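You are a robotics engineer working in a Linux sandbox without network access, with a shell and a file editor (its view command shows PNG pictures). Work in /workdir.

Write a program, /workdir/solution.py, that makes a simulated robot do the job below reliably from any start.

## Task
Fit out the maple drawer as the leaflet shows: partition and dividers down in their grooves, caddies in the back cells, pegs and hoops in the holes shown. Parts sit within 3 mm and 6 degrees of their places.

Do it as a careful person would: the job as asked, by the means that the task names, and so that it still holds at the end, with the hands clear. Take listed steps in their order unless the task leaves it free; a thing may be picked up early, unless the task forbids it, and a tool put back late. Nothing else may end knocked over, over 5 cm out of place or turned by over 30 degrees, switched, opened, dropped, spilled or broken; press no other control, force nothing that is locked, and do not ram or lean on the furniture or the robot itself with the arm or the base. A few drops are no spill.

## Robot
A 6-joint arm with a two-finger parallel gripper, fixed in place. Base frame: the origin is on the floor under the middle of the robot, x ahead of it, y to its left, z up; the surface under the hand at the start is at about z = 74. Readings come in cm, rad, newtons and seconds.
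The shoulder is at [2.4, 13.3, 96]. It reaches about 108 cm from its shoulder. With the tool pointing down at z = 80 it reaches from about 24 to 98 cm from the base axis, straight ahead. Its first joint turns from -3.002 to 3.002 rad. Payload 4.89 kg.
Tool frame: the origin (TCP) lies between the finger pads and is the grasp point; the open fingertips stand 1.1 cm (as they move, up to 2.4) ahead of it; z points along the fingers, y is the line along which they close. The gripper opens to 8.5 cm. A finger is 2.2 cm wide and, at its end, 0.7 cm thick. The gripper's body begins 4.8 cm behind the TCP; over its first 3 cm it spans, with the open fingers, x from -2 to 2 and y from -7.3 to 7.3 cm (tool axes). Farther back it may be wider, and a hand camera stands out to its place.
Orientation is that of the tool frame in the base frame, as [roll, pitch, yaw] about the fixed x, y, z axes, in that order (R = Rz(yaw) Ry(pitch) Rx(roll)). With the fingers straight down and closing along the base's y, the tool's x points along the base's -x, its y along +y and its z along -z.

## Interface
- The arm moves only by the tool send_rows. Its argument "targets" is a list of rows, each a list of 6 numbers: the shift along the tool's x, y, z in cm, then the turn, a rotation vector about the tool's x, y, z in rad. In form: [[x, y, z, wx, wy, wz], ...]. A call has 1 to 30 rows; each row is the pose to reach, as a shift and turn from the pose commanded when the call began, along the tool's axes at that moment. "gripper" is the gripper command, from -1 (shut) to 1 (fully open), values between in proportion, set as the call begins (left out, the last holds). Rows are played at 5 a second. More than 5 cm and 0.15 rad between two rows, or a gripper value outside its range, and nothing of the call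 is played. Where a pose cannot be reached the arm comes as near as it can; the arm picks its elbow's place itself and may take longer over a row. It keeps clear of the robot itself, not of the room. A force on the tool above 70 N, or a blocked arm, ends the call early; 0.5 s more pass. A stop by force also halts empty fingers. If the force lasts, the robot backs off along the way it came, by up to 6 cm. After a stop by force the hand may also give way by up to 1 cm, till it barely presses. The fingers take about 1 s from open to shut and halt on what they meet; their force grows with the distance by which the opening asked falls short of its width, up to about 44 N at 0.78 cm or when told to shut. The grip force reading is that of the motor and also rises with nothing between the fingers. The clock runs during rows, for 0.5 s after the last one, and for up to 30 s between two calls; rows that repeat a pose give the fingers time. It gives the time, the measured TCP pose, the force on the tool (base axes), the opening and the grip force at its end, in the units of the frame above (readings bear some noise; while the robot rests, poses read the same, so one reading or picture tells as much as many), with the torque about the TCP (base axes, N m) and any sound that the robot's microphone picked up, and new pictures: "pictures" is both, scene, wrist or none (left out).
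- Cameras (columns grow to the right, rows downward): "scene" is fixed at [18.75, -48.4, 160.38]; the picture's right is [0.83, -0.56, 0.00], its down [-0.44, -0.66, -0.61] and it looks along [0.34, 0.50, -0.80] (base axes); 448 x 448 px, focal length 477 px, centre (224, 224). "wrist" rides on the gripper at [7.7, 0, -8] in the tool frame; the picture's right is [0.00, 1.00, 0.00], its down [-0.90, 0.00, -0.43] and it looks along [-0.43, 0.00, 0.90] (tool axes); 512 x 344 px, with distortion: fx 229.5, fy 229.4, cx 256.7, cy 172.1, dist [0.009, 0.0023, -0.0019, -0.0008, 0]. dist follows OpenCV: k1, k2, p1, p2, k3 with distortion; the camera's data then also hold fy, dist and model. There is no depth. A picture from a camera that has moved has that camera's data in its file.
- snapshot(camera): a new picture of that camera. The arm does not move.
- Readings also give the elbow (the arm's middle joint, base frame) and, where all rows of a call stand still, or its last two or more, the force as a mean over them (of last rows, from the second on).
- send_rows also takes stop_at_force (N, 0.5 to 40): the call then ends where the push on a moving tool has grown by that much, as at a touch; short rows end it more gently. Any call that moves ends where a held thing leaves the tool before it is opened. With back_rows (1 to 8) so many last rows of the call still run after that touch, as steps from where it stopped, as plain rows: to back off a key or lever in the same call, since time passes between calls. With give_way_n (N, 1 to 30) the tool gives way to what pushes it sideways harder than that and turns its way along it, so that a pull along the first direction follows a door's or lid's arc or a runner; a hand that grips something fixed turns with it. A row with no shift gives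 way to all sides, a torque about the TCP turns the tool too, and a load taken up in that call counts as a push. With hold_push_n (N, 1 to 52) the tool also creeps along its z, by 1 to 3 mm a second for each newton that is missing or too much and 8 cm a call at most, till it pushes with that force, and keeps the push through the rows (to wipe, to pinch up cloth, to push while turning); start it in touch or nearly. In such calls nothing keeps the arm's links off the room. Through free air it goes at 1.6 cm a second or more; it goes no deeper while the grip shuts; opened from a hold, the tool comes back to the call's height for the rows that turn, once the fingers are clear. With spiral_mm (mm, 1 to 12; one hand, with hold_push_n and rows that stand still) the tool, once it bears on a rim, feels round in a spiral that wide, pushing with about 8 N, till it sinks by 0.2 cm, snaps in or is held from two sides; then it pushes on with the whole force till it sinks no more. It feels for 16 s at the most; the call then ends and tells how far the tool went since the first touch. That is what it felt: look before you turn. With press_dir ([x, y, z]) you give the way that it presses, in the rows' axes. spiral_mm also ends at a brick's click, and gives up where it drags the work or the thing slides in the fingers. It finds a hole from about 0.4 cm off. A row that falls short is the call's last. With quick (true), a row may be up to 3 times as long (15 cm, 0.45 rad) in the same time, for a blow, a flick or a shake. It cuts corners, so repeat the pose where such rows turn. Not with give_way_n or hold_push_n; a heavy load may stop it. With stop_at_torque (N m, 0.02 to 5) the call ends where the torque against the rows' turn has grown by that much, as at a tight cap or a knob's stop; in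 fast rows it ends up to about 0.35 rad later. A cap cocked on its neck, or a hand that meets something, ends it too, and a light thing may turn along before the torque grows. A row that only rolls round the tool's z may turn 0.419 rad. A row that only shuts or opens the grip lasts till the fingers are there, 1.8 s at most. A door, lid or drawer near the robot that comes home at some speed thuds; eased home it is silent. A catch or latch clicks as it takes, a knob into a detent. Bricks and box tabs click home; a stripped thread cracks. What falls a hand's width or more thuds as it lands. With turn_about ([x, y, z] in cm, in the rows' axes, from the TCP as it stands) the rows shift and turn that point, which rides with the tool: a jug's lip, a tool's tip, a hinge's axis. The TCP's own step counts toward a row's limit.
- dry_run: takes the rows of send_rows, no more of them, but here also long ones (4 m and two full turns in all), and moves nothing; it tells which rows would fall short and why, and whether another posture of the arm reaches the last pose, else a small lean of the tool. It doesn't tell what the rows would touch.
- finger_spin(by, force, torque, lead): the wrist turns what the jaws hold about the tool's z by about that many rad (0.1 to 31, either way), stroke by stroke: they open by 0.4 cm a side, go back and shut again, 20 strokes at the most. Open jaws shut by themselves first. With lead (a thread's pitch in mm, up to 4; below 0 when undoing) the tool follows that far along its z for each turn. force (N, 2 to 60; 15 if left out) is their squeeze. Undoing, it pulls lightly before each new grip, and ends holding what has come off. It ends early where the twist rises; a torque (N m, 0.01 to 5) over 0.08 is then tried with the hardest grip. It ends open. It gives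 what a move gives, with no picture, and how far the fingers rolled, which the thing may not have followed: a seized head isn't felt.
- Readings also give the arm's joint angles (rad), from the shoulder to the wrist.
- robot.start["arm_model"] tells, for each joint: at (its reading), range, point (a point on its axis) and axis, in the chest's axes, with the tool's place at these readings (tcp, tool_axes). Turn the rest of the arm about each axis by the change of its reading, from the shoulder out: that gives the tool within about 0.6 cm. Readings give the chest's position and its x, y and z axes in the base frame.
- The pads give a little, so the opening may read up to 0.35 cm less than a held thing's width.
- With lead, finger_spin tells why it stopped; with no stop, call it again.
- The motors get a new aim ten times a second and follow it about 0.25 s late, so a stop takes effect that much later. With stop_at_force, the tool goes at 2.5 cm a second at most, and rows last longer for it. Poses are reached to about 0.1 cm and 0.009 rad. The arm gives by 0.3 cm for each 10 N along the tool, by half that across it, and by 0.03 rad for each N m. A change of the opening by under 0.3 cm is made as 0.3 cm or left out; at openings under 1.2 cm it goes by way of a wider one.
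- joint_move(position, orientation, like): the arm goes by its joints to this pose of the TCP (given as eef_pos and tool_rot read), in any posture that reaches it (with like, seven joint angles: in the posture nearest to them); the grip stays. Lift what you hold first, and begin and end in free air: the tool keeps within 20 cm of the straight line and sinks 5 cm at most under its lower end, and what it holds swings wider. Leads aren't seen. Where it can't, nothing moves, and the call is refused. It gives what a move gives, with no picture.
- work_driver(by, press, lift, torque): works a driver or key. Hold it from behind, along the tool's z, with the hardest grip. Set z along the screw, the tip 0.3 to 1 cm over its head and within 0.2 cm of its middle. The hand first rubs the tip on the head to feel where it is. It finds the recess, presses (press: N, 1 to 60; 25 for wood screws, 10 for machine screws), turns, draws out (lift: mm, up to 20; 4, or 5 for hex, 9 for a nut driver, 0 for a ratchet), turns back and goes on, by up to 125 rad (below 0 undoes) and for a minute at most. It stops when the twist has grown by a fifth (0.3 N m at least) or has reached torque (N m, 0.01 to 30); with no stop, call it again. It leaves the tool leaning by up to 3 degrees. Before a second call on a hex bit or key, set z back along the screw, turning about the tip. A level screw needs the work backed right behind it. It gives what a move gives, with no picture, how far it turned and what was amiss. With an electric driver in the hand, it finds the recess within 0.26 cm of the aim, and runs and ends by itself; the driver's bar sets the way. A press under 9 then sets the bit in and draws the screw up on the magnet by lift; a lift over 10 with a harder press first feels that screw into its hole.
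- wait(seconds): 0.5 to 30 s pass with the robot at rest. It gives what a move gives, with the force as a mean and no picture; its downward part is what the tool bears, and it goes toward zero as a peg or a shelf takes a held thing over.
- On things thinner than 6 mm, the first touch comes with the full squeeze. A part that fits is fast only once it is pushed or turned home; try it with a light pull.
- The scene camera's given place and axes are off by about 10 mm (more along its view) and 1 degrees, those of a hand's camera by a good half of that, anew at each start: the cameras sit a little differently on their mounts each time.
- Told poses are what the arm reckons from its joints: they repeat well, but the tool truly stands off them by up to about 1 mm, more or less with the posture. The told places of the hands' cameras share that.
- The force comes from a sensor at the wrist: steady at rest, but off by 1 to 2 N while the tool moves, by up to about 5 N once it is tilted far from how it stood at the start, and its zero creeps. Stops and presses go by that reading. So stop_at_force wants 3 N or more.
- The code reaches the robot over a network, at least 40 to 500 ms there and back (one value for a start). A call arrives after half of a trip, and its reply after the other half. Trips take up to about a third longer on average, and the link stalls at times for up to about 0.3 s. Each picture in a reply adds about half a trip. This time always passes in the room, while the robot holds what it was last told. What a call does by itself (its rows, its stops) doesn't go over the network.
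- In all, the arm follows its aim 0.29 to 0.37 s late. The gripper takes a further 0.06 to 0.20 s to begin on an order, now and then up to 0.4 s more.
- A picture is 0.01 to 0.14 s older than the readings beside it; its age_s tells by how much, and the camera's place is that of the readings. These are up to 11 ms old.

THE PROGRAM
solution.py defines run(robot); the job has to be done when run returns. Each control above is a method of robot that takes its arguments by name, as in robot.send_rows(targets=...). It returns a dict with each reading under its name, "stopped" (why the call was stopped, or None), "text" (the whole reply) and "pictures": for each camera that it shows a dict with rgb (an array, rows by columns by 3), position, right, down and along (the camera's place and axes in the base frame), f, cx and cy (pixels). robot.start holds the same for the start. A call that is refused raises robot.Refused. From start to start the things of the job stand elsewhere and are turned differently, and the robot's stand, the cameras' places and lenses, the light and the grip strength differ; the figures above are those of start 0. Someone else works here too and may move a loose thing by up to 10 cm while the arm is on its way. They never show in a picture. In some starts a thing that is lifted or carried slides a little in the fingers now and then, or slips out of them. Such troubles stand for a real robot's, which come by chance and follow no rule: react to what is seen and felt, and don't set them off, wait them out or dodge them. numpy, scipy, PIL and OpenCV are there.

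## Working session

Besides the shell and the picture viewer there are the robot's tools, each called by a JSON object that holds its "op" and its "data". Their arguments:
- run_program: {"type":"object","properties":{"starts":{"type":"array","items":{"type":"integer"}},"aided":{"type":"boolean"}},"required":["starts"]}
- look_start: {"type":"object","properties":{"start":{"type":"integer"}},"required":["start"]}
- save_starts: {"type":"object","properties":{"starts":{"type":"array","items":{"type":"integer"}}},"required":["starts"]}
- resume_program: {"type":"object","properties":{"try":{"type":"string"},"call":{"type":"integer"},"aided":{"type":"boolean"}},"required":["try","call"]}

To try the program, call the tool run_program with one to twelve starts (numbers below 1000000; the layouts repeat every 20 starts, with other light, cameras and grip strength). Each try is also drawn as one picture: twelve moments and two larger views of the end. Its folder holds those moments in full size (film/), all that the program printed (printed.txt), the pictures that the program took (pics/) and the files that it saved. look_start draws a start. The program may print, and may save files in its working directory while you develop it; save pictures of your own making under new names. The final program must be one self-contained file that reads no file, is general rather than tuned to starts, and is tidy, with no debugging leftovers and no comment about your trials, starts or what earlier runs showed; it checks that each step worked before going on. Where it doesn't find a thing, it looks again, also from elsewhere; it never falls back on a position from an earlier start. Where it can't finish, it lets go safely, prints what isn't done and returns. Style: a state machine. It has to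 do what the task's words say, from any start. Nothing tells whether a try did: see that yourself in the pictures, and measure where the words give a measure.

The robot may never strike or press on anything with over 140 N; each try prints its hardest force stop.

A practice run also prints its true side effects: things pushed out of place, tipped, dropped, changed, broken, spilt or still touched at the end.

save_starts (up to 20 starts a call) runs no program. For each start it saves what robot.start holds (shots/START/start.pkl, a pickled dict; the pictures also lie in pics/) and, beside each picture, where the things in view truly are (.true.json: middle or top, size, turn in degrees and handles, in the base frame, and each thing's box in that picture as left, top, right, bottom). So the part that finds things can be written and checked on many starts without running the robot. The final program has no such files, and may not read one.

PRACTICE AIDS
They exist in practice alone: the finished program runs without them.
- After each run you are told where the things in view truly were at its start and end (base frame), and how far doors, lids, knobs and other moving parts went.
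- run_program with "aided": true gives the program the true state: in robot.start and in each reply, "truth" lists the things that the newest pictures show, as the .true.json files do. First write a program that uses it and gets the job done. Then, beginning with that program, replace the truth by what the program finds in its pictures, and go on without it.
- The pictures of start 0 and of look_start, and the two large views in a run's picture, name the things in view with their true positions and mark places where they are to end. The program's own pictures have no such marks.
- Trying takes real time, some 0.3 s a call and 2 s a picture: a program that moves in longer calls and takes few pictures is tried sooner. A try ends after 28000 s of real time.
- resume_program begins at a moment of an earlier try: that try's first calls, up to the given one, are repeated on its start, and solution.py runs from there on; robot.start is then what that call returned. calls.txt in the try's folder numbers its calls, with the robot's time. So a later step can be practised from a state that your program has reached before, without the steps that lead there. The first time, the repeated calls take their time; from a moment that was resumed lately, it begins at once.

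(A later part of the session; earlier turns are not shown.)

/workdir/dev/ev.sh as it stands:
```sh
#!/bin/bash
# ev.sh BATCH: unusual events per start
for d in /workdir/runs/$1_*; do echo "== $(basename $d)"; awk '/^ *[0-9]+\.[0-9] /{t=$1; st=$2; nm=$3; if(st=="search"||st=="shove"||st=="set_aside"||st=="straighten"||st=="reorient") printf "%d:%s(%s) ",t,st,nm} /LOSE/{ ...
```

{"op": "run_program", "data": {"starts": [136,137,138,139,140,141], "aided": true}}

```text
start 136: the program ran to its end; ended at 2040 s after 602 calls; force stops 0; side effects: none; picture: runs/020_start136/film.png
truly, at the start (base frame, cm): maple drawer box middle [56.9, 5.0, 78.3], turned -92.0 degrees; grooved partition middle [57.5, 31.1, 77.8], turned 0.0 degrees; long divider middle [57.5, 35.3, 77.6], turned 0.0 degrees; cross divider middle [57.5, 43.7, 77.6], turned 0.0 degrees; long divider middle [57.5, 39.5, 77.6], turned 0.0 degrees; cross divider middle [57.5, 47.9, 77.6], turned 0.0 degrees; plate peg middle [36.7, -10.4, 77.7], turned -41.0 degrees; plate peg middle [84.9, -24.9, 77.7], turned -84.0 degrees; plate peg middle [76.5, 2.4, 77.7], turned -109.0 degrees; plate peg middle [78.8, -19.5, 77.7], turned 5.0 degrees; lid hoop middle [61.0, -29.0, 79.1], turned -90.0 degrees; lid hoop middle [66.0, -29.0, 79.1], turned -90.0 degrees; lid hoop middle [71.0, -29.0, 79.1], turned -90.0 degrees; lift-out caddy middle [44.1, -23.0, 77.7], turned -86.0 degrees; lift-out caddy middle [45.2, -31.8, 77.7], turned 73.0 degrees; lift-out caddy middle [48.5, -41.8, 77.7], turned -118.0 degrees
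truly, at the end (base frame, cm): maple drawer box middle [56.9, 5.0, 78.3], turned -92.0 degrees; grooved partition middle [58.8, 4.5, 78.2], turned -2.0 degrees; long divider middle [59.1, 11.4, 78.0], turned -2.0 degrees; cross divider middle [63.6, 14.4, 78.0], turned 88.0 degrees; long divider middle [59.3, 17.8, 78.0], turned -2.0 degrees; cross divider middle [54.8, 14.7, 78.0], turned 88.0 degrees; plate peg middle [48.6, 1.7, 79.0], turned 30.0 degrees; plate peg middle [48.7, -10.5, 77.3], turned 41.0 degrees; plate peg middle [48.3, -6.9, 79.0], turned -121.0 degrees; plate peg middle [56.7, 1.3, 79.0], turned 70.0 degrees; lid hoop middle [61.0, -29.0, 79.1], turned -90.0 degrees; lid hoop middle [68.4, -5.5, 79.8], turned -92.0 degrees; lid hoop middle [64.4, -5.3, 79.8], turned -92.0 degrees; lift-out caddy middle [67.6, 7.6, 78.9], turned -92.0 degrees; lift-out caddy middle [67.8, 14.1, 78.9], turned 88.0 degrees; lift-out caddy middle [58.7, -5.9, 78.9], turned -24.0 degrees
Stopped: could not find a caddy that can be taken. Not in place: 1 x caddy, 3 x hoop, 4 x peg
skipped 7
Stopped: could not find a hoop that can be taken. Not in place: 1 x hoop, 4 x peg
skipped 10
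Stopped: could not get the peg down into its place. Not in place: 3 x peg
skipped 12
All parts sit in their places.

start 137: the program ran to its end; ended at 1505 s after 571 calls; force stops 0; side effects: none; picture: runs/020_start137/film.png
truly, at the start (base frame, cm): maple drawer box middle [53.2, 9.9, 78.3], turned -91.0 degrees; grooved partition middle [52.5, 36.1, 77.8], turned 0.0 degrees; long divider middle [52.5, 40.3, 77.6], turned 0.0 degrees; cross divider middle [52.5, 48.7, 77.6], turned 0.0 degrees; long divider middle [52.5, 44.5, 77.6], turned 0.0 degrees; cross divider middle [52.5, 52.9, 77.6], turned 0.0 degrees; plate peg middle [73.8, -23.3, 77.7], turned -75.0 degrees; plate peg middle [36.8, -15.6, 77.7], turned -174.0 degrees; plate peg middle [42.0, -15.1, 77.7], turned 166.0 degrees; plate peg middle [46.8, -18.6, 77.7], turned 38.0 degrees; lid hoop middle [56.0, -24.0, 79.1], turned -90.0 degrees; lid hoop middle [61.0, -24.0, 79.1], turned -90.0 degrees; lid hoop middle [66.0, -24.0, 79.1], turned -90.0 degrees; lift-out caddy middle [38.1, -34.2, 77.7], turned -73.0 degrees; lift-out caddy middle [37.4, -24.7, 77.7], turned -108.0 degrees; lift-out caddy middle [60.9, -41.1, 77.7], turned -124.0 degrees
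truly, at the end (base frame, cm): maple drawer box middle [53.3, 9.8, 78.3], turned -91.0 degrees; grooved partition middle [55.1, 9.4, 78.2], turned -1.0 degrees; long divider middle [55.3, 16.3, 78.0], turned -1.0 degrees; cross divider middle [59.7, 19.4, 78.0], turned 89.0 degrees; long divider middle [55.4, 22.7, 78.0], turned -1.0 degrees; cross divider middle [50.9, 19.6, 78.0], turned 89.0 degrees; plate peg middle [45.1, 6.4, 79.0], turned 78.0 degrees; plate peg middle [53.0, -2.3, 79.0], turned -102.0 degrees; plate peg middle [45.0, -2.2, 79.0], turned -131.0 degrees; plate peg middle [53.1, 6.2, 79.0], turned -39.0 degrees; lid hoop middle [65.0, -0.4, 79.8], turned -91.0 degrees; lid hoop middle [61.0, -0.3, 79.8], turned -91.0 degrees; lid hoop middle [62.1, -24.2, 76.3], turned 91.0 degrees; lift-out caddy middle [63.7, 12.7, 78.9], turned -91.0 degrees; lift-out caddy middle [64.1, 25.7, 78.9], turned 89.0 degrees; lift-out caddy middle [63.9, 19.4, 78.9], turned -91.0 degrees
Stopped: could not find a hoop that can be taken. Not in place: 1 x hoop, 4 x peg
skipped 10
All parts sit in their places.

start 138: the program ran to its end; ended at 700 s after 357 calls; force stops 0; side effects: none; picture: runs/020_start138/film.png
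truly, at the start (base frame, cm): maple drawer box middle [71.6, 5.0, 78.3], turned -90.0 degrees; grooved partition middle [72.5, 31.1, 77.8], turned 0.0 degrees; long divider middle [72.5, 35.3, 77.6], turned 0.0 degrees; cross divider middle [72.5, 43.7, 77.6], turned 0.0 degrees; long divider middle [72.5, 39.5, 77.6], turned 0.0 degrees; cross divider middle [72.5, 47.9, 77.6], turned 0.0 degrees; plate peg middle [91.3, 11.7, 77.7], turned 116.0 degrees; plate peg middle [52.3, -9.7, 77.7], turned -150.0 degrees; plate peg middle [72.8, -45.2, 77.7], turned 149.0 degrees; plate peg middle [54.6, -41.3, 77.7], turned 134.0 degrees; lid hoop middle [76.0, -29.0, 79.1], turned -90.0 degrees; lid hoop middle [81.0, -29.0, 79.1], turned -90.0 degrees; lid hoop middle [86.0, -29.0, 79.1], turned -90.0 degrees; lift-out caddy middle [59.2, -21.1, 77.7], turned -85.0 degrees; lift-out caddy middle [60.6, -29.9, 77.7], turned -10.0 degrees; lift-out caddy middle [63.5, -42.9, 77.7], turned -78.0 degrees
truly, at the end (base frame, cm): maple drawer box middle [71.6, 5.0, 78.3], turned -90.0 degrees; grooved partition middle [73.5, 4.6, 78.2], turned 0.0 degrees; long divider middle [73.5, 11.5, 78.0], turned 0.0 degrees; cross divider middle [77.9, 14.7, 78.0], turned 90.0 degrees; long divider middle [73.6, 17.8, 78.0], turned 0.0 degrees; cross divider middle [69.1, 14.6, 78.0], turned 90.0 degrees; plate peg middle [91.3, 11.7, 77.7], turned 116.0 degrees; plate peg middle [52.3, -9.7, 77.7], turned -150.0 degrees; plate peg middle [72.8, -45.2, 77.7], turned 149.0 degrees; plate peg middle [54.6, -41.3, 77.7], turned 134.0 degrees; lid hoop middle [83.5, -5.1, 79.8], turned -90.0 degrees; lid hoop middle [79.5, -5.0, 79.8], turned -90.0 degrees; lid hoop middle [71.0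, -7.5, 77.0], turned -148.0 degrees; lift-out caddy middle [82.3, 21.2, 78.9], turned -90.0 degrees; lift-out caddy middle [82.2, 8.1, 78.9], turned -90.0 degrees; lift-out caddy middle [82.2, 14.7, 78.9], turned -90.0 degrees
Stopped: could not bring the hoop to its place. Not in place: 1 x hoop, 4 x peg
skipped 10
Traceback (most recent call last):
  File "solution.py", line 2083, in run
    _run(Recorder(robot))
    ~~~~^^^^^^^^^^^^^^^^^
  File "solution.py", line 1990, in run
    Job(robot).run()
    ~~~~~~~~~~~~~~^^
  File "solution.py", line 2044, in run_on
    state = state()
  File "solution.py", line 1752, in choose
    self.slot = ([world.next_slot(part) for part in loose if world.in_drawer(part)] + world.empty_slots())[0]
                  ~~~~~~~~~~~~~~~^^^^^^
  File "solution.py", line 1115, in next_slot
    return part.slot or next(slot for slot in self.empty_slots() if slot.kind is part.kind)
                        ~~~~^^^^^^^^^^^^^^^^^^^^^^^^^^^^^^^^^^^^^^^^^^^^^^^^^^^^^^^^^^^^^^^
StopIteration

start 139: the program ran to its end; ended at 1219 s after 561 calls; force stops 0; side effects: none; picture: runs/020_start139/film.png
truly, at the start (base frame, cm): maple drawer box middle [50.5, 10.4, 78.3], turned -90.0 degrees; grooved partition middle [52.5, 36.1, 77.8], turned 0.0 degrees; long divider middle [52.5, 40.3, 77.6], turned 0.0 degrees; cross divider middle [52.5, 48.7, 77.6], turned 0.0 degrees; long divider middle [52.5, 44.5, 77.6], turned 0.0 degrees; cross divider middle [52.5, 52.9, 77.6], turned 0.0 degrees; plate peg middle [72.0, 5.3, 77.7], turned -151.0 degrees; plate peg middle [42.4, -18.6, 77.7], turned 60.0 degrees; plate peg middle [40.0, -24.7, 77.7], turned 149.0 degrees; plate peg middle [34.3, -27.8, 77.7], turned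 -132.0 degrees; lid hoop middle [56.0, -24.0, 79.1], turned -90.0 degrees; lid hoop middle [61.0, -24.0, 79.1], turned -90.0 degrees; lid hoop middle [66.0, -24.0, 79.1], turned -90.0 degrees; lift-out caddy middle [36.7, -17.0, 77.7], turned 2.0 degrees; lift-out caddy middle [38.8, -34.9, 77.7], turned 93.0 degrees; lift-out caddy middle [58.5, -41.3, 77.7], turned -51.0 degrees
truly, at the end (base frame, cm): maple drawer box middle [50.5, 10.4, 78.3], turned -90.0 degrees; grooved partition middle [52.4, 10.0, 78.2], turned 0.0 degrees; long divider middle [52.4, 16.8, 78.0], turned 0.0 degrees; cross divider middle [56.8, 20.0, 78.0], turned 90.0 degrees; long divider middle [52.4, 23.2, 78.0], turned 0.0 degrees; cross divider middle [48.0, 20.1, 78.0], turned 90.0 degrees; plate peg middle [50.3, 6.8, 79.0], turned 156.0 degrees; plate peg middle [50.3, -1.8, 79.0], turned 147.0 degrees; plate peg middle [44.7, -3.5, 77.3], turned -1.0 degrees; plate peg middle [42.4, -1.8, 79.0], turned -99.0 degrees; lid hoop middle [62.4, 0.3, 79.8], turned -90.0 degrees; lid hoop middle [54.3, 0.4, 79.8], turned -90.0 degrees; lid hoop middle [58.3, 0.3, 79.8], turned -90.0 degrees; lift-out caddy middle [61.1, 13.4, 78.9], turned 90.0 degrees; lift-out caddy middle [61.1, 20.0, 78.9], turned 90.0 degrees; lift-out caddy middle [60.9, 26.5, 78.9], turned -90.0 degrees
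Stopped: could not find a peg that can be taken. Not in place: 2 x peg
skipped 13
All parts sit in their places.

start 140: the program ran to its end; ended at 1263 s after 547 calls; force stops 0; side effects: none; picture: runs/020_start140/film.png
truly, at the start (base frame, cm): maple drawer box middle [51.6, 15.0, 78.3], turned -90.0 degrees; grooved partition middle [52.5, 41.1, 77.8], turned 0.0 degrees; long divider middle [52.5, 45.3, 77.6], turned 0.0 degrees; cross divider middle [52.5, 53.7, 77.6], turned 0.0 degrees; long divider middle [52.5, 49.5, 77.6], turned 0.0 degrees; cross divider middle [52.5, 57.9, 77.6], turned 0.0 degrees; plate peg middle [32.7, 2.1, 77.7], turned -155.0 degrees; plate peg middle [74.6, -25.9, 77.7], turned 91.0 degrees; plate peg middle [69.8, -18.7, 77.7], turned -12.0 degrees; plate peg middle [57.9, -33.3, 75.0], turned -1.0 degrees; lid hoop middle [56.0, -19.0, 79.1], turned -90.0 degrees; lid hoop middle [61.0, -19.0, 79.1], turned -90.0 degrees; lid hoop middle [66.0, -19.0, 79.1], turned -90.0 degrees; lift-out caddy middle [37.9, -11.4, 77.7], turned -95.0 degrees; lift-out caddy middle [41.4, -18.9, 77.7], turned -89.0 degrees; lift-out caddy middle [42.2, -30.1, 77.7], turned -111.0 degrees
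truly, at the end (base frame, cm): maple drawer box middle [51.6, 15.0, 78.3], turned -90.0 degrees; grooved partition middle [53.5, 14.6, 78.2], turned 0.0 degrees; long divider middle [53.5, 21.4, 78.0], turned 0.0 degrees; cross divider middle [57.9, 24.7, 78.0], turned 90.0 degrees; long divider middle [53.5, 27.9, 78.0], turned 0.0 degrees; cross divider middle [49.1, 24.7, 78.0], turned 90.0 degrees; plate peg middle [43.5, 2.8, 79.0], turned -4.0 degrees; plate peg middle [51.5, 2.8, 79.0], turned 176.0 degrees; plate peg middle [51.5, 11.4, 79.0], turned -48.0 degrees; plate peg middle [43.5, 11.4, 79.0], turned 166.0 degrees; lid hoop middle [63.5, 4.9, 79.8], turned 90.0 degrees; lid hoop middle [59.5, 4.9, 79.8], turned -90.0 degrees; lid hoop middle [55.5, 5.0, 79.8], turned -90.0 degrees; lift-out caddy middle [62.2, 18.0, 78.9], turned -90.0 degrees; lift-out caddy middle [62.2, 24.6, 78.9], turned -90.0 degrees; lift-out caddy middle [62.2, 31.1, 78.9], turned -90.0 degrees
All parts sit in their places.

start 141: the program ran to its end; ended at 1459 s after 546 calls; force stops 0; side effects: none; picture: runs/020_start141/film.png
truly, at the start (base frame, cm): maple drawer box middle [51.6, 15.0, 78.3], turned -90.0 degrees; grooved partition middle [52.5, 41.1, 77.8], turned 0.0 degrees; long divider middle [52.5, 45.3, 77.6], turned 0.0 degrees; cross divider middle [52.5, 53.7, 77.6], turned 0.0 degrees; long divider middle [52.5, 49.5, 77.6], turned 0.0 degrees; cross divider middle [52.5, 57.9, 77.6], turned 0.0 degrees; plate peg middle [73.1, -14.5, 77.7], turned -115.0 degrees; plate peg middle [74.1, 2.4, 77.7], turned 128.0 degrees; plate peg middle [74.2, -5.2, 77.7], turned 55.0 degrees; plate peg middle [72.8, -10.2, 77.7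], turned -120.0 degrees; lid hoop middle [56.0, -19.0, 79.1], turned -90.0 degrees; lid hoop middle [61.0, -19.0, 79.1], turned -90.0 degrees; lid hoop middle [66.0, -19.0, 79.1], turned -90.0 degrees; lift-out caddy middle [56.3, -36.3, 77.7], turned -122.0 degrees; lift-out caddy middle [40.9, -16.7, 77.7], turned -99.0 degrees; lift-out caddy middle [37.7, -28.9, 77.7], turned 9.0 degrees
truly, at the end (base frame, cm): maple drawer box middle [51.6, 15.0, 78.3], turned -90.0 degrees; grooved partition middle [53.5, 14.7, 78.2], turned 0.0 degrees; long divider middle [53.5, 21.5, 78.0], turned 0.0 degrees; cross divider middle [57.9, 24.7, 78.0], turned 90.0 degrees; long divider middle [53.5, 27.9, 78.0], turned 0.0 degrees; cross divider middle [49.1, 24.7, 78.0], turned 90.0 degrees; plate peg middle [43.5, 11.4, 79.0], turned -118.0 degrees; plate peg middle [51.5, 11.5, 79.0], turned 53.0 degrees; plate peg middle [51.5, 2.8, 79.0], turned 75.0 degrees; plate peg middle [43.5, 2.8, 79.0], turned -176.0 degrees; lid hoop middle [47.7, -14.0, 75.4], turned -119.0 degrees; lid hoop middle [63.5, 5.0, 79.8], turned -90.0 degrees; lid hoop middle [59.5, 5.0, 79.8], turned -90.0 degrees; lift-out caddy middle [62.2, 31.1, 78.9], turned -90.0 degrees; lift-out caddy middle [62.1, 18.1, 78.9], turned -90.0 degrees; lift-out caddy middle [62.2, 24.7, 78.9], turned 90.0 degrees
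Stopped: could not find a hoop that can be taken. Not in place: 1 x hoop, 4 x peg
skipped 10
All parts sit in their places.
```

```bash
cd /workdir; dev/ev.sh 020; cat dev/o3.txt | awk '{c[$5" "$1]++} END{for(k in c) print k,c[k]}' | sort; grep -v "^ok" dev/o3.txt | sed 's/  */ /g' | cut -c1-330; pgrep -af rp.py
```

```text
== 020_start136
DROP [LOSE in carry] 344:search(caddy) 363:search(caddy) 398:search(caddy) 452:search(caddy) 500:search(caddy) GIVEUP DROP [LOSE in carry] 566:search(hoop) 587:search(hoop) 623:search(hoop) 683:search(hoop) 730:search(hoop) 768:search(hoop) GIVEUP DROP [LOSE in carry] 808:search(peg) GIVEUP [LOSE in approach] 1579:search(peg) DROP [LOSE in carry] 1692:search(peg) [LOSE in grasp] 1764:search(peg) 1838:set_aside(peg) [LOSE in set_aside] 1873:search(peg) 
== 020_start137
164:search(long) DROP [LOSE in carry] 340:search(caddy) 443:search(caddy) 465:search(caddy) [LOSE in carry] 535:search(caddy) 557:search(caddy) DROP [LOSE in carry] 718:search(hoop) [LOSE in carry slip] 756:search(hoop) DROP [LOSE in carry] 856:search(hoop) 876:search(hoop) 951:reorient(hoop) [LOSE in release] 1003:search(hoop) 1026:search(hoop) 1058:search(hoop) 1108:search(hoop) GIVEUP DROP [LOSE in carry] 1143:search(peg) 1241:set_aside(peg) DROP [LOSE in carry] 1373:search(peg) 
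== 020_start138
[LOSE in carry slip] 226:search(caddy) DROP [LOSE in carry] 299:search(caddy) 344:set_aside(caddy) 427:set_aside(caddy) DROP [LOSE in carry] 500:search(hoop) DROP [LOSE in carry] 599:search(hoop) 655:reorient(hoop) GIVEUP 
== 020_start139
DROP [LOSE in carry] 294:search(caddy) 338:set_aside(caddy) [LOSE in approach] 380:search(caddy) 423:set_aside(caddy) DROP [LOSE in carry] 533:search(hoop) [LOSE in carry slip] 565:search(hoop) DROP [LOSE in carry] 638:search(hoop) [LOSE in approach] 679:search(hoop) DROP [LOSE in carry] 828:search(peg) [LOSE in carry slip] 868:search(peg) DROP [LOSE in carry] 956:search(peg) 975:shove(peg) [LOSE in shove] 1010:search(peg) 1029:shove(peg) [LOSE in shove] 1067:search(peg) 1086:shove(peg) [LOSE in shove] 1118:search(peg) 1135:shove(peg) [LOSE in shove] 1172:search(peg) GIVEUP 
== 020_start140
195:straighten(cross) DROP [LOSE in carry] 337:search(caddy) [LOSE in approach] 372:search(caddy) [LOSE in approach] 419:search(caddy) 490:set_aside(caddy) DROP [LOSE in carry] 581:search(hoop) DROP [LOSE in carry] 700:search(hoop) DROP [LOSE in carry] 776:search(peg) 843:set_aside(peg) DROP [LOSE in carry] 1046:search(peg) 1107:set_aside(peg) 1172:set_aside(peg) 
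== 020_start141
218:straighten(cross) 282:straighten(cross) DROP [LOSE in carry] 335:search(caddy) 386:set_aside(caddy) [LOSE in carry slip] 521:search(caddy) DROP [LOSE in carry] 600:search(hoop) DROP [LOSE in carry] 770:search(hoop) [LOSE in carry slip] 841:search(hoop) [LOSE in approach] 904:search(hoop) [LOSE in grasp] 980:search(hoop) [LOSE in carry slip] 1054:search(hoop) GIVEUP DROP [LOSE in carry] 1109:search(peg) DROP [LOSE in carry] 1199:search(peg) 1275:set_aside(peg) [LOSE in grasp] 1366:search(peg) 
caddy BAD 1
caddy ok 50
hoop ok 51
peg BAD 2
peg ok 66
BAD 163 127 6 caddy [ 0.2 13.1 2.6] [-0. -1. -0.] | NONE t1
BAD 195 128 12 peg [-10.5 32.7 -1.3] [-1. -0. -0.] | NONE t5
BAD 199 128 14 peg [-6.6 12.8 2. ] [-0.7 -0. -0.7] | NONE t14
```

```bash
cd /workdir; ls; wc -l src/*; ls runs | tail -30; cat dev/mk.sh; cat dev/drop.py
```

```text
dev
log.txt
pics
runs
shots
solution.py
src
start0
   106 src/a_base.py
   210 src/b2_shapes.py
   122 src/b_arm.py
   117 src/c_camera.py
    75 src/d_fit.py
    72 src/e_drawer.py
   182 src/f_search.py
   432 src/g_world.py
   274 src/h_plan.py
   400 src/i_job.py
  1990 total
015_start81
015_start82
015_start83
015_start84
015_start85
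015_start86
016_start3
017_start2
018_start120
018_start121
018_start122
018_start123
019_start124
019_start125
019_start126
019_start127
019_start128
019_start129
019_start130
019_start131
019_start132
019_start133
019_start134
019_start135
020_start136
020_start137
020_start138
020_start139
020_start140
020_start141
#!/bin/bash
# mk.sh dev|final [extra dev files]
cd /workdir; F="src/a_base.py src/b_arm.py src/b2_shapes.py src/c_camera.py src/d_fit.py src/e_drawer.py src/f_search.py src/g_world.py src/h_plan.py src/i_job.py"
m=$1; shift
if [ $m = dev ]; then cat $F dev/devlog.py "$@" dev/tail.py > solution.py; else cat $F | grep -v '#dev$' > solution.py; fi
python -c "compile(open('solution.py').read(),'s','exec')"; wc -l solution.py


# ---- development only: let parts fall on the way, and go on with the next slot when stuck
DROP_RANDOM = np.random.default_rng()
DROPS = {int(DROP_RANDOM.choice(c)) for c in DROP_SETS}
ONLY = globals().get("ONLY")
_travel = Job.travel
def travel(self, end, width=None):
    n = SLOTS.index(self.slot) if self.slot else None
    if self.hold and n in DROPS and self.robot.tag == "carry":
        DROPS.remove(n)
        a, b = self.planner.route(end, self.part)
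        up, on = self.arm.between(self.arm.aim, a, 4.5, 0.13), self.arm.between(a, b, 4.5, 0.13)
        k = len(up) + (0 if DROP_RANDOM.uniform() < 0.25 else DROP_RANDOM.integers(1, len(on) + 2))
        rows = up + [a] + on + [b] * 4
        self.arm.play(rows[:min(k, 26)])
        self.arm.play(rows[k:k + 2], gripper=float(np.interp(self.arm.width + 0.7, JAW_WIDTHS, JAW_ORDERS)))
        self.arm.jaws(0)
        log("   DROPPED", self.slot.name, self.arm.pose.p, k - len(up), len(on))
        return False
    return _travel(self, end, width)
Job.travel = travel
def skip(self, slot):
    ghost = Part(slot.kind, Frame([0, 0, -500])); ghost.slot = slot; ghost.ghost = True
    self.world.parts.append(ghost); STOCK[slot.kind] += 1
def run_on(self):
    state = self.survey
    while state:
        try:
            self.robot.tag = state.__name__; log("%6.1f" % self.arm.reply["clock"], state.__name__, self.slot.name if self.slot else "", self.arm.pose.p, "w", self.arm.width)
            first = state.__name__ == "survey"
            state = state()
            if first and ONLY:
                for n, slot in enumerate(SLOTS):
                    if n not in ONLY: skip(self, slot)
        except Stuck as trouble:
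            self.give_up(trouble)
            if not self.slot or not self.world.empty_slots(): return
            print("skipped", SLOTS.index(self.slot)); skip(self, self.slot)
            for part in self.world.parts:
                if part.kind is self.slot.kind and part.askew: part.slot = Slot(None, None, ""); part.ghost = True
            state = self.choose
Job.run = run_on
_confirm = World.confirm
World.confirm = lambda self, part, views: hasattr(part, "ghost") or _confirm(self, part, views)
_count = Job.count
Job.count = lambda self, what, most: _count(self, what, 4 if what.startswith("find a ") else most)
```

```bash
cd /workdir; cat src/a_base* src/b_arm* src/b2_shapes*
```

```text
"""Fit out the maple drawer: partition, dividers, caddies, hoops and pegs.

Lengths are in cm, angles in rad, forces in N. The drawer's frame has its origin in the middle
of the hole grid on the pegboard's face, x from the front to the back and y toward the cells.
"""
import collections
import copy
import functools
import itertools

import cv2
import numpy as np
from scipy import ndimage
from scipy.optimize import least_squares
from scipy.spatial import cKDTree
from scipy.spatial.transform import Rotation

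# ------------------------------------------------------------------------------ geometry

DOWN = np.diag([-1.0, 1.0, -1.0])
UP = np.array([0.0, 0.0, 1.0])
RANDOM = np.random.default_rng(1)


def turn(vector):
    return cv2.Rodrigues(np.array(vector, float))[0]


def turn_vector(matrix):
    return Rotation.from_matrix(matrix).as_rotvec()


def spin(yaw):
    return turn([0, 0, yaw])


def wrap(yaw):
    return (yaw + np.pi) % (2 * np.pi) - np.pi


def norm(vector):
    return np.linalg.norm(vector, axis=-1)


def unit(vector):
    return vector / np.maximum(norm(vector), 1e-9)[..., None]


def cross(a, b):
    return np.array([a[1] * b[2] - a[2] * b[1], a[2] * b[0] - a[0] * b[2], a[0] * b[1] - a[1] * b[0]])


def angle(a, b):
    return np.arctan2(norm(cross(a, b)), a @ b)


class Frame:
    """A rigid pose. `a @ b` chains two poses and `a(points)` maps points out of the frame."""

    def __init__(self, p=(0, 0, 0), R=np.eye(3)):
        self.p, self.R = np.array(p, float), np.array(R, float)

    def __call__(self, points):
        return np.asarray(points, float) @ self.R.T + self.p

    def __matmul__(self, other):
        return Frame(self(other.p), self.R @ other.R)

    def inverse(self):
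        return Frame(-self.p @ self.R, self.R.T)

    def local(self, points):
        return (np.asarray(points, float) - self.p) @ self.R

    def shifted(self, shift):
        return Frame(self.p + shift, self.R)

    def raised(self, rise):
        return self.shifted(rise * UP)

    def at_height(self, z):
        return self.raised(z - self.p[2])

    def backed(self, way):
        return self.shifted(-way * self.R[:, 2])

    def nudged(self, step):
        """This pose after a shift and a turn (six numbers) along its own axes."""
        return self @ Frame(step[:3], turn(step[3:]))

    def step_to(self, other):
        return np.r_[self.local(other.p), turn_vector(self.R.T @ other.R)]

    @property
    def yaw(self):
        return np.arctan2(self.R[1, 0], self.R[0, 0])


def level(x, y, z, yaw=0.0):
    return Frame([x, y, z], spin(yaw))


def hand_axes(yaw=0.0, pitch=0.0, roll=0.0):
    """Tool axes; at zero the fingers point down, with the camera on the side of the robot."""
    return spin(yaw) @ turn([0, pitch, 0]) @ turn([roll, 0, 0]) @ DOWN


# ------------------------------------------------------------------------------ the arm

JAW_WIDTHS = [0.0, 0.84, 1.71, 3.04, 4.25, 6.45, 8.53]
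JAW_ORDERS = [-1.0, -0.8, -0.6, -0.3, 0.0, 0.5, 1.0]
CAMERA_ON_TOOL = np.array([7.7, 0.0, -8.0])
WRIST_TO_TCP, WRIST_LINK, SIDE_OFFSET, ARM_SPAN = 24.2, 10.0, 13.4, 81.6
ROLL_LIMIT = 2.98


def tip_reach(width):
    """How far the fingertips stand ahead of the TCP at this opening."""
    return 2.4 - 1.3 * (width / 8.5) ** 2.2


def tool_pose(reply):
    return Frame(reply["eef_pos"], Rotation.from_euler("xyz", reply["tool_rot"]).as_matrix())


class Arm:
    """Moves the tool through poses given in the base frame."""

    def __init__(self, robot):
        self.robot = robot
        self.shoulder = np.add(robot.start["chest position"], robot.start["arm_model"]["point"][0])
        self.read(robot.start)
        self.aim = self.pose

    def read(self, reply):
        self.reply = reply
        self.pose = tool_pose(reply)
        self.force = np.array(reply.get("mean force", reply["wrist_force"]), float)
        self.width = reply["width"]
        self.stopped = bool(reply["stopped"]) or any("out of reach" in key for key in reply)

    def links(self, pose):
        """The wrist's middle, and the directions of its short link and of its offset to the side."""
        wrist = pose.p - WRIST_TO_TCP * pose.R[:, 2]
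        x, y, _ = wrist - self.shoulder
        heading = np.arctan2(y, x) - np.arcsin(SIDE_OFFSET / max(np.hypot(x, y), 14.0))
        side = np.array([-np.sin(heading), np.cos(heading), 0.0])
        return wrist, unit(cross(side, pose.R[:, 2])), side

    def wrist_points(self, pose):
        wrist, link, side = self.links(pose)
        return wrist + np.cumsum([0 * link, WRIST_LINK * link, -SIDE_OFFSET * side], 0)

    def posture(self, pose):
        """The first joint's angle, the last joint's angle and the reach to spare at a pose."""
        wrist, link, side = self.links(pose)
        roll = np.arctan2(cross(link, pose.R[:, 0]) @ pose.R[:, 2], link @ pose.R[:, 0])
        span = norm(wrist + WRIST_LINK * link - SIDE_OFFSET * side - self.shoulder)
        return np.arctan2(-side[0], side[1]), roll, min(ARM_SPAN - span, span - 17.0)

    def reaches(self, pose, spare=0.7):
        _, roll, reach = self.posture(pose)
        return reach > spare and abs(roll) < ROLL_LIMIT

    def drawn_in(self, pose):
        """The pose, moved toward the shoulder as far as it takes to reach it."""
        inward = unit((self.shoulder - pose.p) * [1, 1, 0])
        poses = (pose.shifted(inward * way) for way in range(30))
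        return next((other for other in poses if self.posture(other)[2] > 0.7), pose)

    def split(self, pose):
        """A pose as position, lean and a yaw counted the way the last joint can turn."""
        lean = unit(cross(-UP, pose.R[:, 2])) * angle(-UP, pose.R[:, 2])
        yaw = Frame(R=turn(-lean) @ pose.R @ DOWN).yaw
        heading, roll, _ = self.posture(pose)
        return np.r_[pose.p, lean, heading - roll + wrap(yaw - heading + roll)]

    def between(self, start, end, stride, swing):
        a, b = self.split(start), self.split(end)
        count = max(norm(b[:3] - a[:3]) / stride, (norm(b[3:6] - a[3:6]) + abs(b[6] - a[6])) / swing)
        count = max(1, int(np.ceil(count)))
        steps = [a + (b - a) * (k + 1) / count for k in range(count)]
        return [Frame(s[:3], turn(s[3:6]) @ spin(s[6]) @ DOWN) for s in steps]

    def play(self, poses, **options):
        """Send one call. Rows count from the robot's own aim, which is followed by where the tool comes to rest."""
        rows = [[float(value) for value in self.aim.step_to(pose)] for pose in poses]
        self.read(self.robot.send_rows(targets=rows, **options))
        self.aim = self.pose if self.stopped or "hold_push_n" in options else poses[-1]
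        if rows[-2:-1] == rows[-1:]:
            self.aim = self.aim.nudged(0.3 * self.aim.step_to(self.pose))
        return not self.stopped

    def move(self, *waypoints, stride=4.5, swing=0.13, rest=1, width=None, **options):
        """Go through the waypoints on straight lines; False if the arm was stopped on the way."""
        poses, start = [], self.aim
        for waypoint in waypoints:
            poses += self.between(start, waypoint, stride, swing)
            start = waypoint
        poses += [start] * rest
        if width is not None:
            options["gripper"] = float(np.interp(width, JAW_WIDTHS, JAW_ORDERS))
        while poses:
            count = 1
            while count < min(30, len(poses)) and norm(self.aim.step_to(poses[count])[3:]) < 2.0:
                count += 1
            batch, poses = poses[:count], poses[count:]
            if not self.play(batch, **options):
                return False
        return True

    def feel(self, pose, force=5.0):
        """Go slowly toward a pose; False if something was touched first."""
        return self.move(pose, stride=0.5, stop_at_force=force)

    def jaws(self, width):
        return self.move(rest=3, width=width)

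    def turned_as(self, pose, tolerances):
        return bool((np.abs(turn_vector(pose.R @ self.pose.R.T)) < tolerances).all())

    def settle(self, pose, tolerances):
        """Go to a pose till the tool's turn is right. The motors ignore tiny turns, so it swings in anew each time."""
        self.move(pose, stride=2.5, rest=2)
        for _ in range(3):
            if not self.stopped and not self.turned_as(pose, tolerances):
                self.move(pose @ Frame(R=turn(RANDOM.normal(size=3) * 0.012)), pose, rest=2)
        return not self.stopped

# ------------------------------------------------------------------------------ shapes

def across(axis):
    """Two unit vectors at right angles to an axis and to each other."""
    first = unit(cross(axis, np.eye(3)[np.argmin(np.abs(axis))]))
    return first, cross(axis, first)


def spaced(start, end, gap, inset=0.0):
    """Points along a line, at most `gap` apart, that keep `inset` away from its ends."""
    start, end = np.array(start, float), np.array(end, float)
    length = norm(end - start)
    inset = min(inset, 0.3 * length)
    count = int(np.ceil((length - 2 * inset) / gap)) + 1
    return start + np.linspace(inset, length - inset, max(count, 2))[:, None] * unit(end - start)


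def scattered(points, count):
    """The indices of so many points that lie far apart."""
    chosen, gaps = [], norm(points - points.mean(0))
    for _ in range(count):
        chosen.append(gaps.argmax())
        gaps = np.minimum(gaps, norm(points - points[chosen[-1]]))
    return chosen


class Solid:
    """A union of convex pieces, each the common part of six slabs (normal, offset, half width)."""

    def __init__(self, slabs=np.zeros((0, 6, 5))):
        self.slabs = np.asarray(slabs, np.float32)

    def __add__(self, other):
        return Solid(np.concatenate([self.slabs, other.slabs]))

    def placed(self, pose):
        normals = self.slabs[..., :3] @ pose.R.T
        return Solid(np.dstack([normals, self.slabs[..., 3] + normals @ pose.p, self.slabs[..., 4]]))

    def heights(self, points):
        flat = np.reshape(points, (-1, 3)).astype(np.float32)
        normals = self.slabs[..., :3].transpose(1, 0, 2)
        return normals @ flat.T - self.slabs[..., 3].T[..., None]

    def gaps(self, points):
        """A lower bound of each piece's distance to each point; negative inside."""
        return (np.abs(self.heights(points)) - self.slabs[..., 4].T[..., None]).max(0)

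    def distance(self, points):
        return self.gaps(points).min(0, initial=99.0)

    def near(self, point, radius):
        return Solid(self.slabs[self.gaps(point)[:, 0] < radius])

    def first_hit(self, eye, points):
        """How far along the line from the eye to each point the solid is met; 1 is at the point."""
        start, hits = self.heights(eye), []
        for batch in np.array_split(points, 1 + len(points) * len(self.slabs) // 40000):
            slope = self.heights(batch) - start
            slope[np.abs(slope) < 1e-6] = 1e-6
            middle, half = -start / slope, (self.slabs[..., 4].T[..., None] - 0.03) / np.abs(slope)
            enter, leave = (middle - half).max(0), (middle + half).min(0)
            hits.append(np.where((enter < leave) & (enter > 0.03), enter, 9.0).min(0, initial=9.0))
        return np.concatenate(hits)


class Shape:
    """Boxes (low corner, high corner[, pose]) and rods (end, end, radius) that make one body.

    gap: the spacing of points on its edges; core: how deep its colour is sure; pivot: the middle of its thick part;
    radii: about how far it reaches from each of its axes.
    """

    def __init__(self, boxes=(), rods=(), gap=0.45, core=0.2, pivot=None):
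        self.core = core
        slabs, edges, skin, self.rods, self.corners = [], [], [], [], []
        for low, high, *pose in boxes:
            pose = pose[0] if pose else Frame()
            middle, half = pose(np.add(low, high) / 2), np.abs(np.subtract(high, low)) / 2
            slabs.append([[*n, n @ middle, h] for n, h in zip(pose.R.T, half)] * 2)
            self.corners.append(pose(list(itertools.product(*zip(low, high)))))
            for axis, signs in itertools.product(range(3), itertools.product((-1, 1), repeat=2)):
                along, first, second = np.roll(pose.R.T, -axis, 0)
                length, *sides = np.roll(half, -axis)
                first, second = first * signs[0], second * signs[1]
                corner = middle + first * sides[0] + second * sides[1]
                ends = corner - along * length, corner + along * length
                edges += [[point, along, first, second] for point in spaced(*ends, gap, 0.15)]
            ticks = [np.linspace(a, b, 2 + int(abs(b - a) / 1.3)) for a, b in zip(low, high)]
            grid = np.stack(np.meshgrid(*ticks), -1).reshape(-1, 3)
            skin += list(pose(grid[((grid == low) | (grid == high)).any(1)]))
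        for start, end, radius in rods:
            start, end = np.array(start, float), np.array(end, float)
            axis, middle = unit(end - start), (start + end) / 2
            first, second = across(axis)
            spokes = [first * np.cos(a) + second * np.sin(a) for a in np.arange(20) * np.pi / 10]
            slabs.append([[*axis, axis @ middle, norm(end - start) / 2]]
                         + [[*n, n @ middle, 0.97 * radius] for n in spokes[:10:2]])
            for centre, out in ((start, -axis), (end, axis)):
                edges += [[centre + radius * n, cross(axis, n), n, out] for n in spokes if radius > 0.5]
            skin += [p + radius * n for p in spaced(start, end, max(0.6, radius))
                     for n in spokes[::2 if radius > 0.5 else 5]]
            self.rods.append((spaced(start, end, gap, 0.2), axis, radius))
        self.solid = Solid(slabs)
        point, along, first, second = np.array(edges).transpose(1, 0, 2)
        sharp = ((self.solid.distance(point + 0.06 * (first - second)) > 0)
                 & (self.solid.distance(point + 0.06 * (second - first)) > 0))
        self.edges = point[sharp], along[sharp]
        self.skin = np.array(skin)
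        self.middle, self.size = (self.skin.min(0) + self.skin.max(0)) / 2, np.ptp(self.skin, axis=0)
        self.foot, self.pivot = self.middle - self.size[2] / 2 * UP, np.array(pivot or self.middle)
        self.radii = norm(self.size * (1 - np.eye(3))) / 3

    def turned(self, axes):
        """The pose that turns the shape about its pivot."""
        return Frame(self.pivot - axes @ self.pivot, axes)

    def lying(self, axes):
        """The pose with these axes that has the shape's middle over the origin and its lowest point at zero."""
        return Frame(-axes @ self.middle - ((self.skin - self.middle) @ axes[2]).min() * UP, axes)

    def probes(self):
        """A few points deeper in the shape than its core, and a few on its edges and wires with their directions."""
        random = np.random.default_rng(0)
        cloud = self.middle + self.size * random.uniform(-0.5, 0.5, (6000, 3))
        wires = [(line, np.tile(axis, (len(line), 1))) for line, axis, radius in self.rods if radius < 0.5]
        points, directions = map(np.concatenate, zip(self.edges, *wires))
        chosen = scattered(points, 40)
        inner = cloud[self.solid.distance(cloud) < -self.core]
        return inner[scattered(inner, 20)], points[chosen], directions[chosen]

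    def outline(self, eye):
        """Points on the edges and contours seen from the eye, and their directions."""
        points, directions = [self.edges[0]], [self.edges[1]]
        for line, axis, radius in self.rods:
            ray = cross(axis, cross(eye - line[0], axis))
            lean = min(radius / max(norm(ray), 1e-6), 1.0)
            for side in (-1, 1):
                points.append(line + radius * (side * np.sqrt(1 - lean ** 2) * cross(axis, unit(ray))
                                               + lean * unit(ray)))
                directions.append(np.tile(axis, (len(line), 1)))
        points, directions = np.concatenate(points), np.concatenate(directions)
        seen = self.solid.first_hit(eye, points) >= 1
        return points[seen], directions[seen]


def blocks(xs, ys, zs):
    """Boxes for all combinations of the spans (from, to, from, to, ...) along the three axes."""
    spans = [list(zip(cuts[::2], cuts[1::2])) for cuts in (xs, ys, zs)]
    return [tuple(zip(*box)) for box in itertools.product(*spans)]


def mirrored(*cuts):
    return [-cut for cut in cuts[::-1]] + list(cuts)


def strut(start, end, half_x, half_width):
    """A box between two points (y, z) of the tool's closing plane."""
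    (y0, z0), (y1, z1) = start, end
    pose = Frame([0, y0, z0], turn([np.arctan2(z1 - z0, y1 - y0), 0, 0]))
    return (-half_x, -0.3, -half_width), (half_x, np.hypot(y1 - y0, z1 - z0) + 0.3, half_width), pose


@functools.lru_cache(None)
def hand_shape(width):
    """The gripper, the camera and the wrist in the tool frame."""
    tip, half = tip_reach(width), width / 2
    boxes = [((7.0, -1.8, -12.0), (10.4, 1.8, -8.0)), ((3.0, -0.9, -13.5), (8.0, 0.9, -10.0)),
             ((-5.9, -2.0, -12.0), (-3.0, 2.0, -7.4)), ((-2.0, -3.7, -8.0), (2.0, 3.7, -4.8))]
    for side in (-1, 1):
        joint, knuckle = (side * (half + 2.5), tip - 5.1), (side * (5.5 + 0.085 * width), -6.3 - 0.28 * width)
        boxes += [((-1.1, side * half, tip - 3.8), (1.1, side * (half + 0.72), tip)),
                  strut((side * (half + 0.7), tip - 2.7), joint, 1.1, 0.55), strut(joint, knuckle, 1.4, 0.65),
                  strut((side * (half + 0.8), tip - 4.4), (side * 1.3, -7.7), 2.0, 0.7)]
    return Shape(boxes, [((0, 0, -7.3), (0, 0, -19), 4.0), ((0, 0, -19), (0, 0, -29), 5.0)], gap=9.0)


# Each part's frame has its origin in the middle of its top or handle, z up.
PARTITION = Shape(blocks(mirrored(13), (-0.6, 0.2), (-6, 0)) + blocks(mirrored(3.93, 4.87, 13), (0.2, 0.6), (-6, 0)))
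LONG_DIVIDER = Shape(blocks(mirrored(13), mirrored(0.4), (-5.6, -2.8))
                     + blocks(mirrored(3.93, 4.87, 13), mirrored(0.4), (-2.8, 0)))
CROSS_DIVIDER = Shape(blocks(mirrored(9.8), mirrored(0.4), (-2.8, 0))
                      + blocks(mirrored(2.73, 3.67, 9.8), mirrored(0.4), (-5.6, -2.8)))
CADDY = Shape(blocks(mirrored(2.63), mirrored(3.38, 3.63), (-7.4, -3.6))
              + blocks(mirrored(2.38, 2.63), mirrored(3.63), (-7.4, -3.6))
              + blocks(mirrored(2.63), mirrored(3.63), (-7.4, -7.1))
              + blocks(mirrored(2.35), mirrored(0.2), (-7.2, -1.75))
              + blocks(mirrored(1.7), mirrored(0.53), (-1.75, -0.05)), gap=0.35, core=0.06)
HOOP = Shape(rods=[((-2.2, 0, 0), (2.2, 0, 0), 0.73)] + [
    ((s * a[0], 0, a[1]), (s * b[0], 0, b[1]), radius) for s in (-1, 1) for a, b, radius in (
        ((2.2, 0), (5.2, 0), 0.23), ((5.2, 0), (6.08, -0.37), 0.23), ((6.08, -0.37), (6.45, -1.25), 0.23),
        ((6.45, -1.25), (6.45, -6.97), 0.23), ((6.45, -6.97), (6.45, -7.22), 0.76),
        ((6.45, -7.22), (6.45, -8.12), 0.25))], gap=0.35, core=0.35, pivot=(0, 0, 0))
PEG = Shape(rods=[((0, 0, -0.25), (0, 0, -0.85), 0.8), ((0, 0, -0.65), (0, 0, -6.56), 0.98),
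                  ((0, 0, -6.56), (0, 0, -7.5), 0.3)], gap=0.3, core=0.35, pivot=(0, 0, -3.4))

RIM = 5.08
DRAWER = Shape(blocks(mirrored(13.21), (-8.96, 29.75), (-2.2, -1)) + blocks(mirrored(12.51), (-8.96, 8.98), (-1, 0))
               + blocks(mirrored(14.01), (-10.45, -8.96, 29.75, 30.54), (-2.2, RIM))
               + blocks(mirrored(13.21, 14.01), (-8.96, 29.75), (-2.2, RIM))
               + blocks(mirrored(12.51, 13.21), (-8.96, 9.01, 10.28, 16.06, 16.94, 22.46, 23.34, 29.07), (-1, RIM))
               + blocks(mirrored(3.96, 4.83, 13.21), (29.07, 29.75), (-1, RIM))
               + blocks((-15.82, -14.01), (-11.39, 31.49), (-2.2, 6.22)), gap=0.8)
HOLES = np.array([(4.0 * (row - 2.5), 4.3 * (column - 1.5), 0) for row in range(6) for column in range(4)])
RACK = Shape(blocks(mirrored(8.5), mirrored(10.4), (0, 0.8))
             + blocks(mirrored(6.1, 7.9), mirrored(0.57, 3.63, 4.77, 7.83, 8.97, 10.4), (0.8, 2.3)), gap=0.8)
HOOP_BOARD = Shape(blocks(mirrored(9.8), mirrored(9.8), (0, 1.5)), gap=0.8)
LEAFLET = Shape([((0, -21, 0), (0.2, 21, 30.3), Frame(R=turn([0, np.pi / 6, 0])))], gap=1.5, core=0.04)
```

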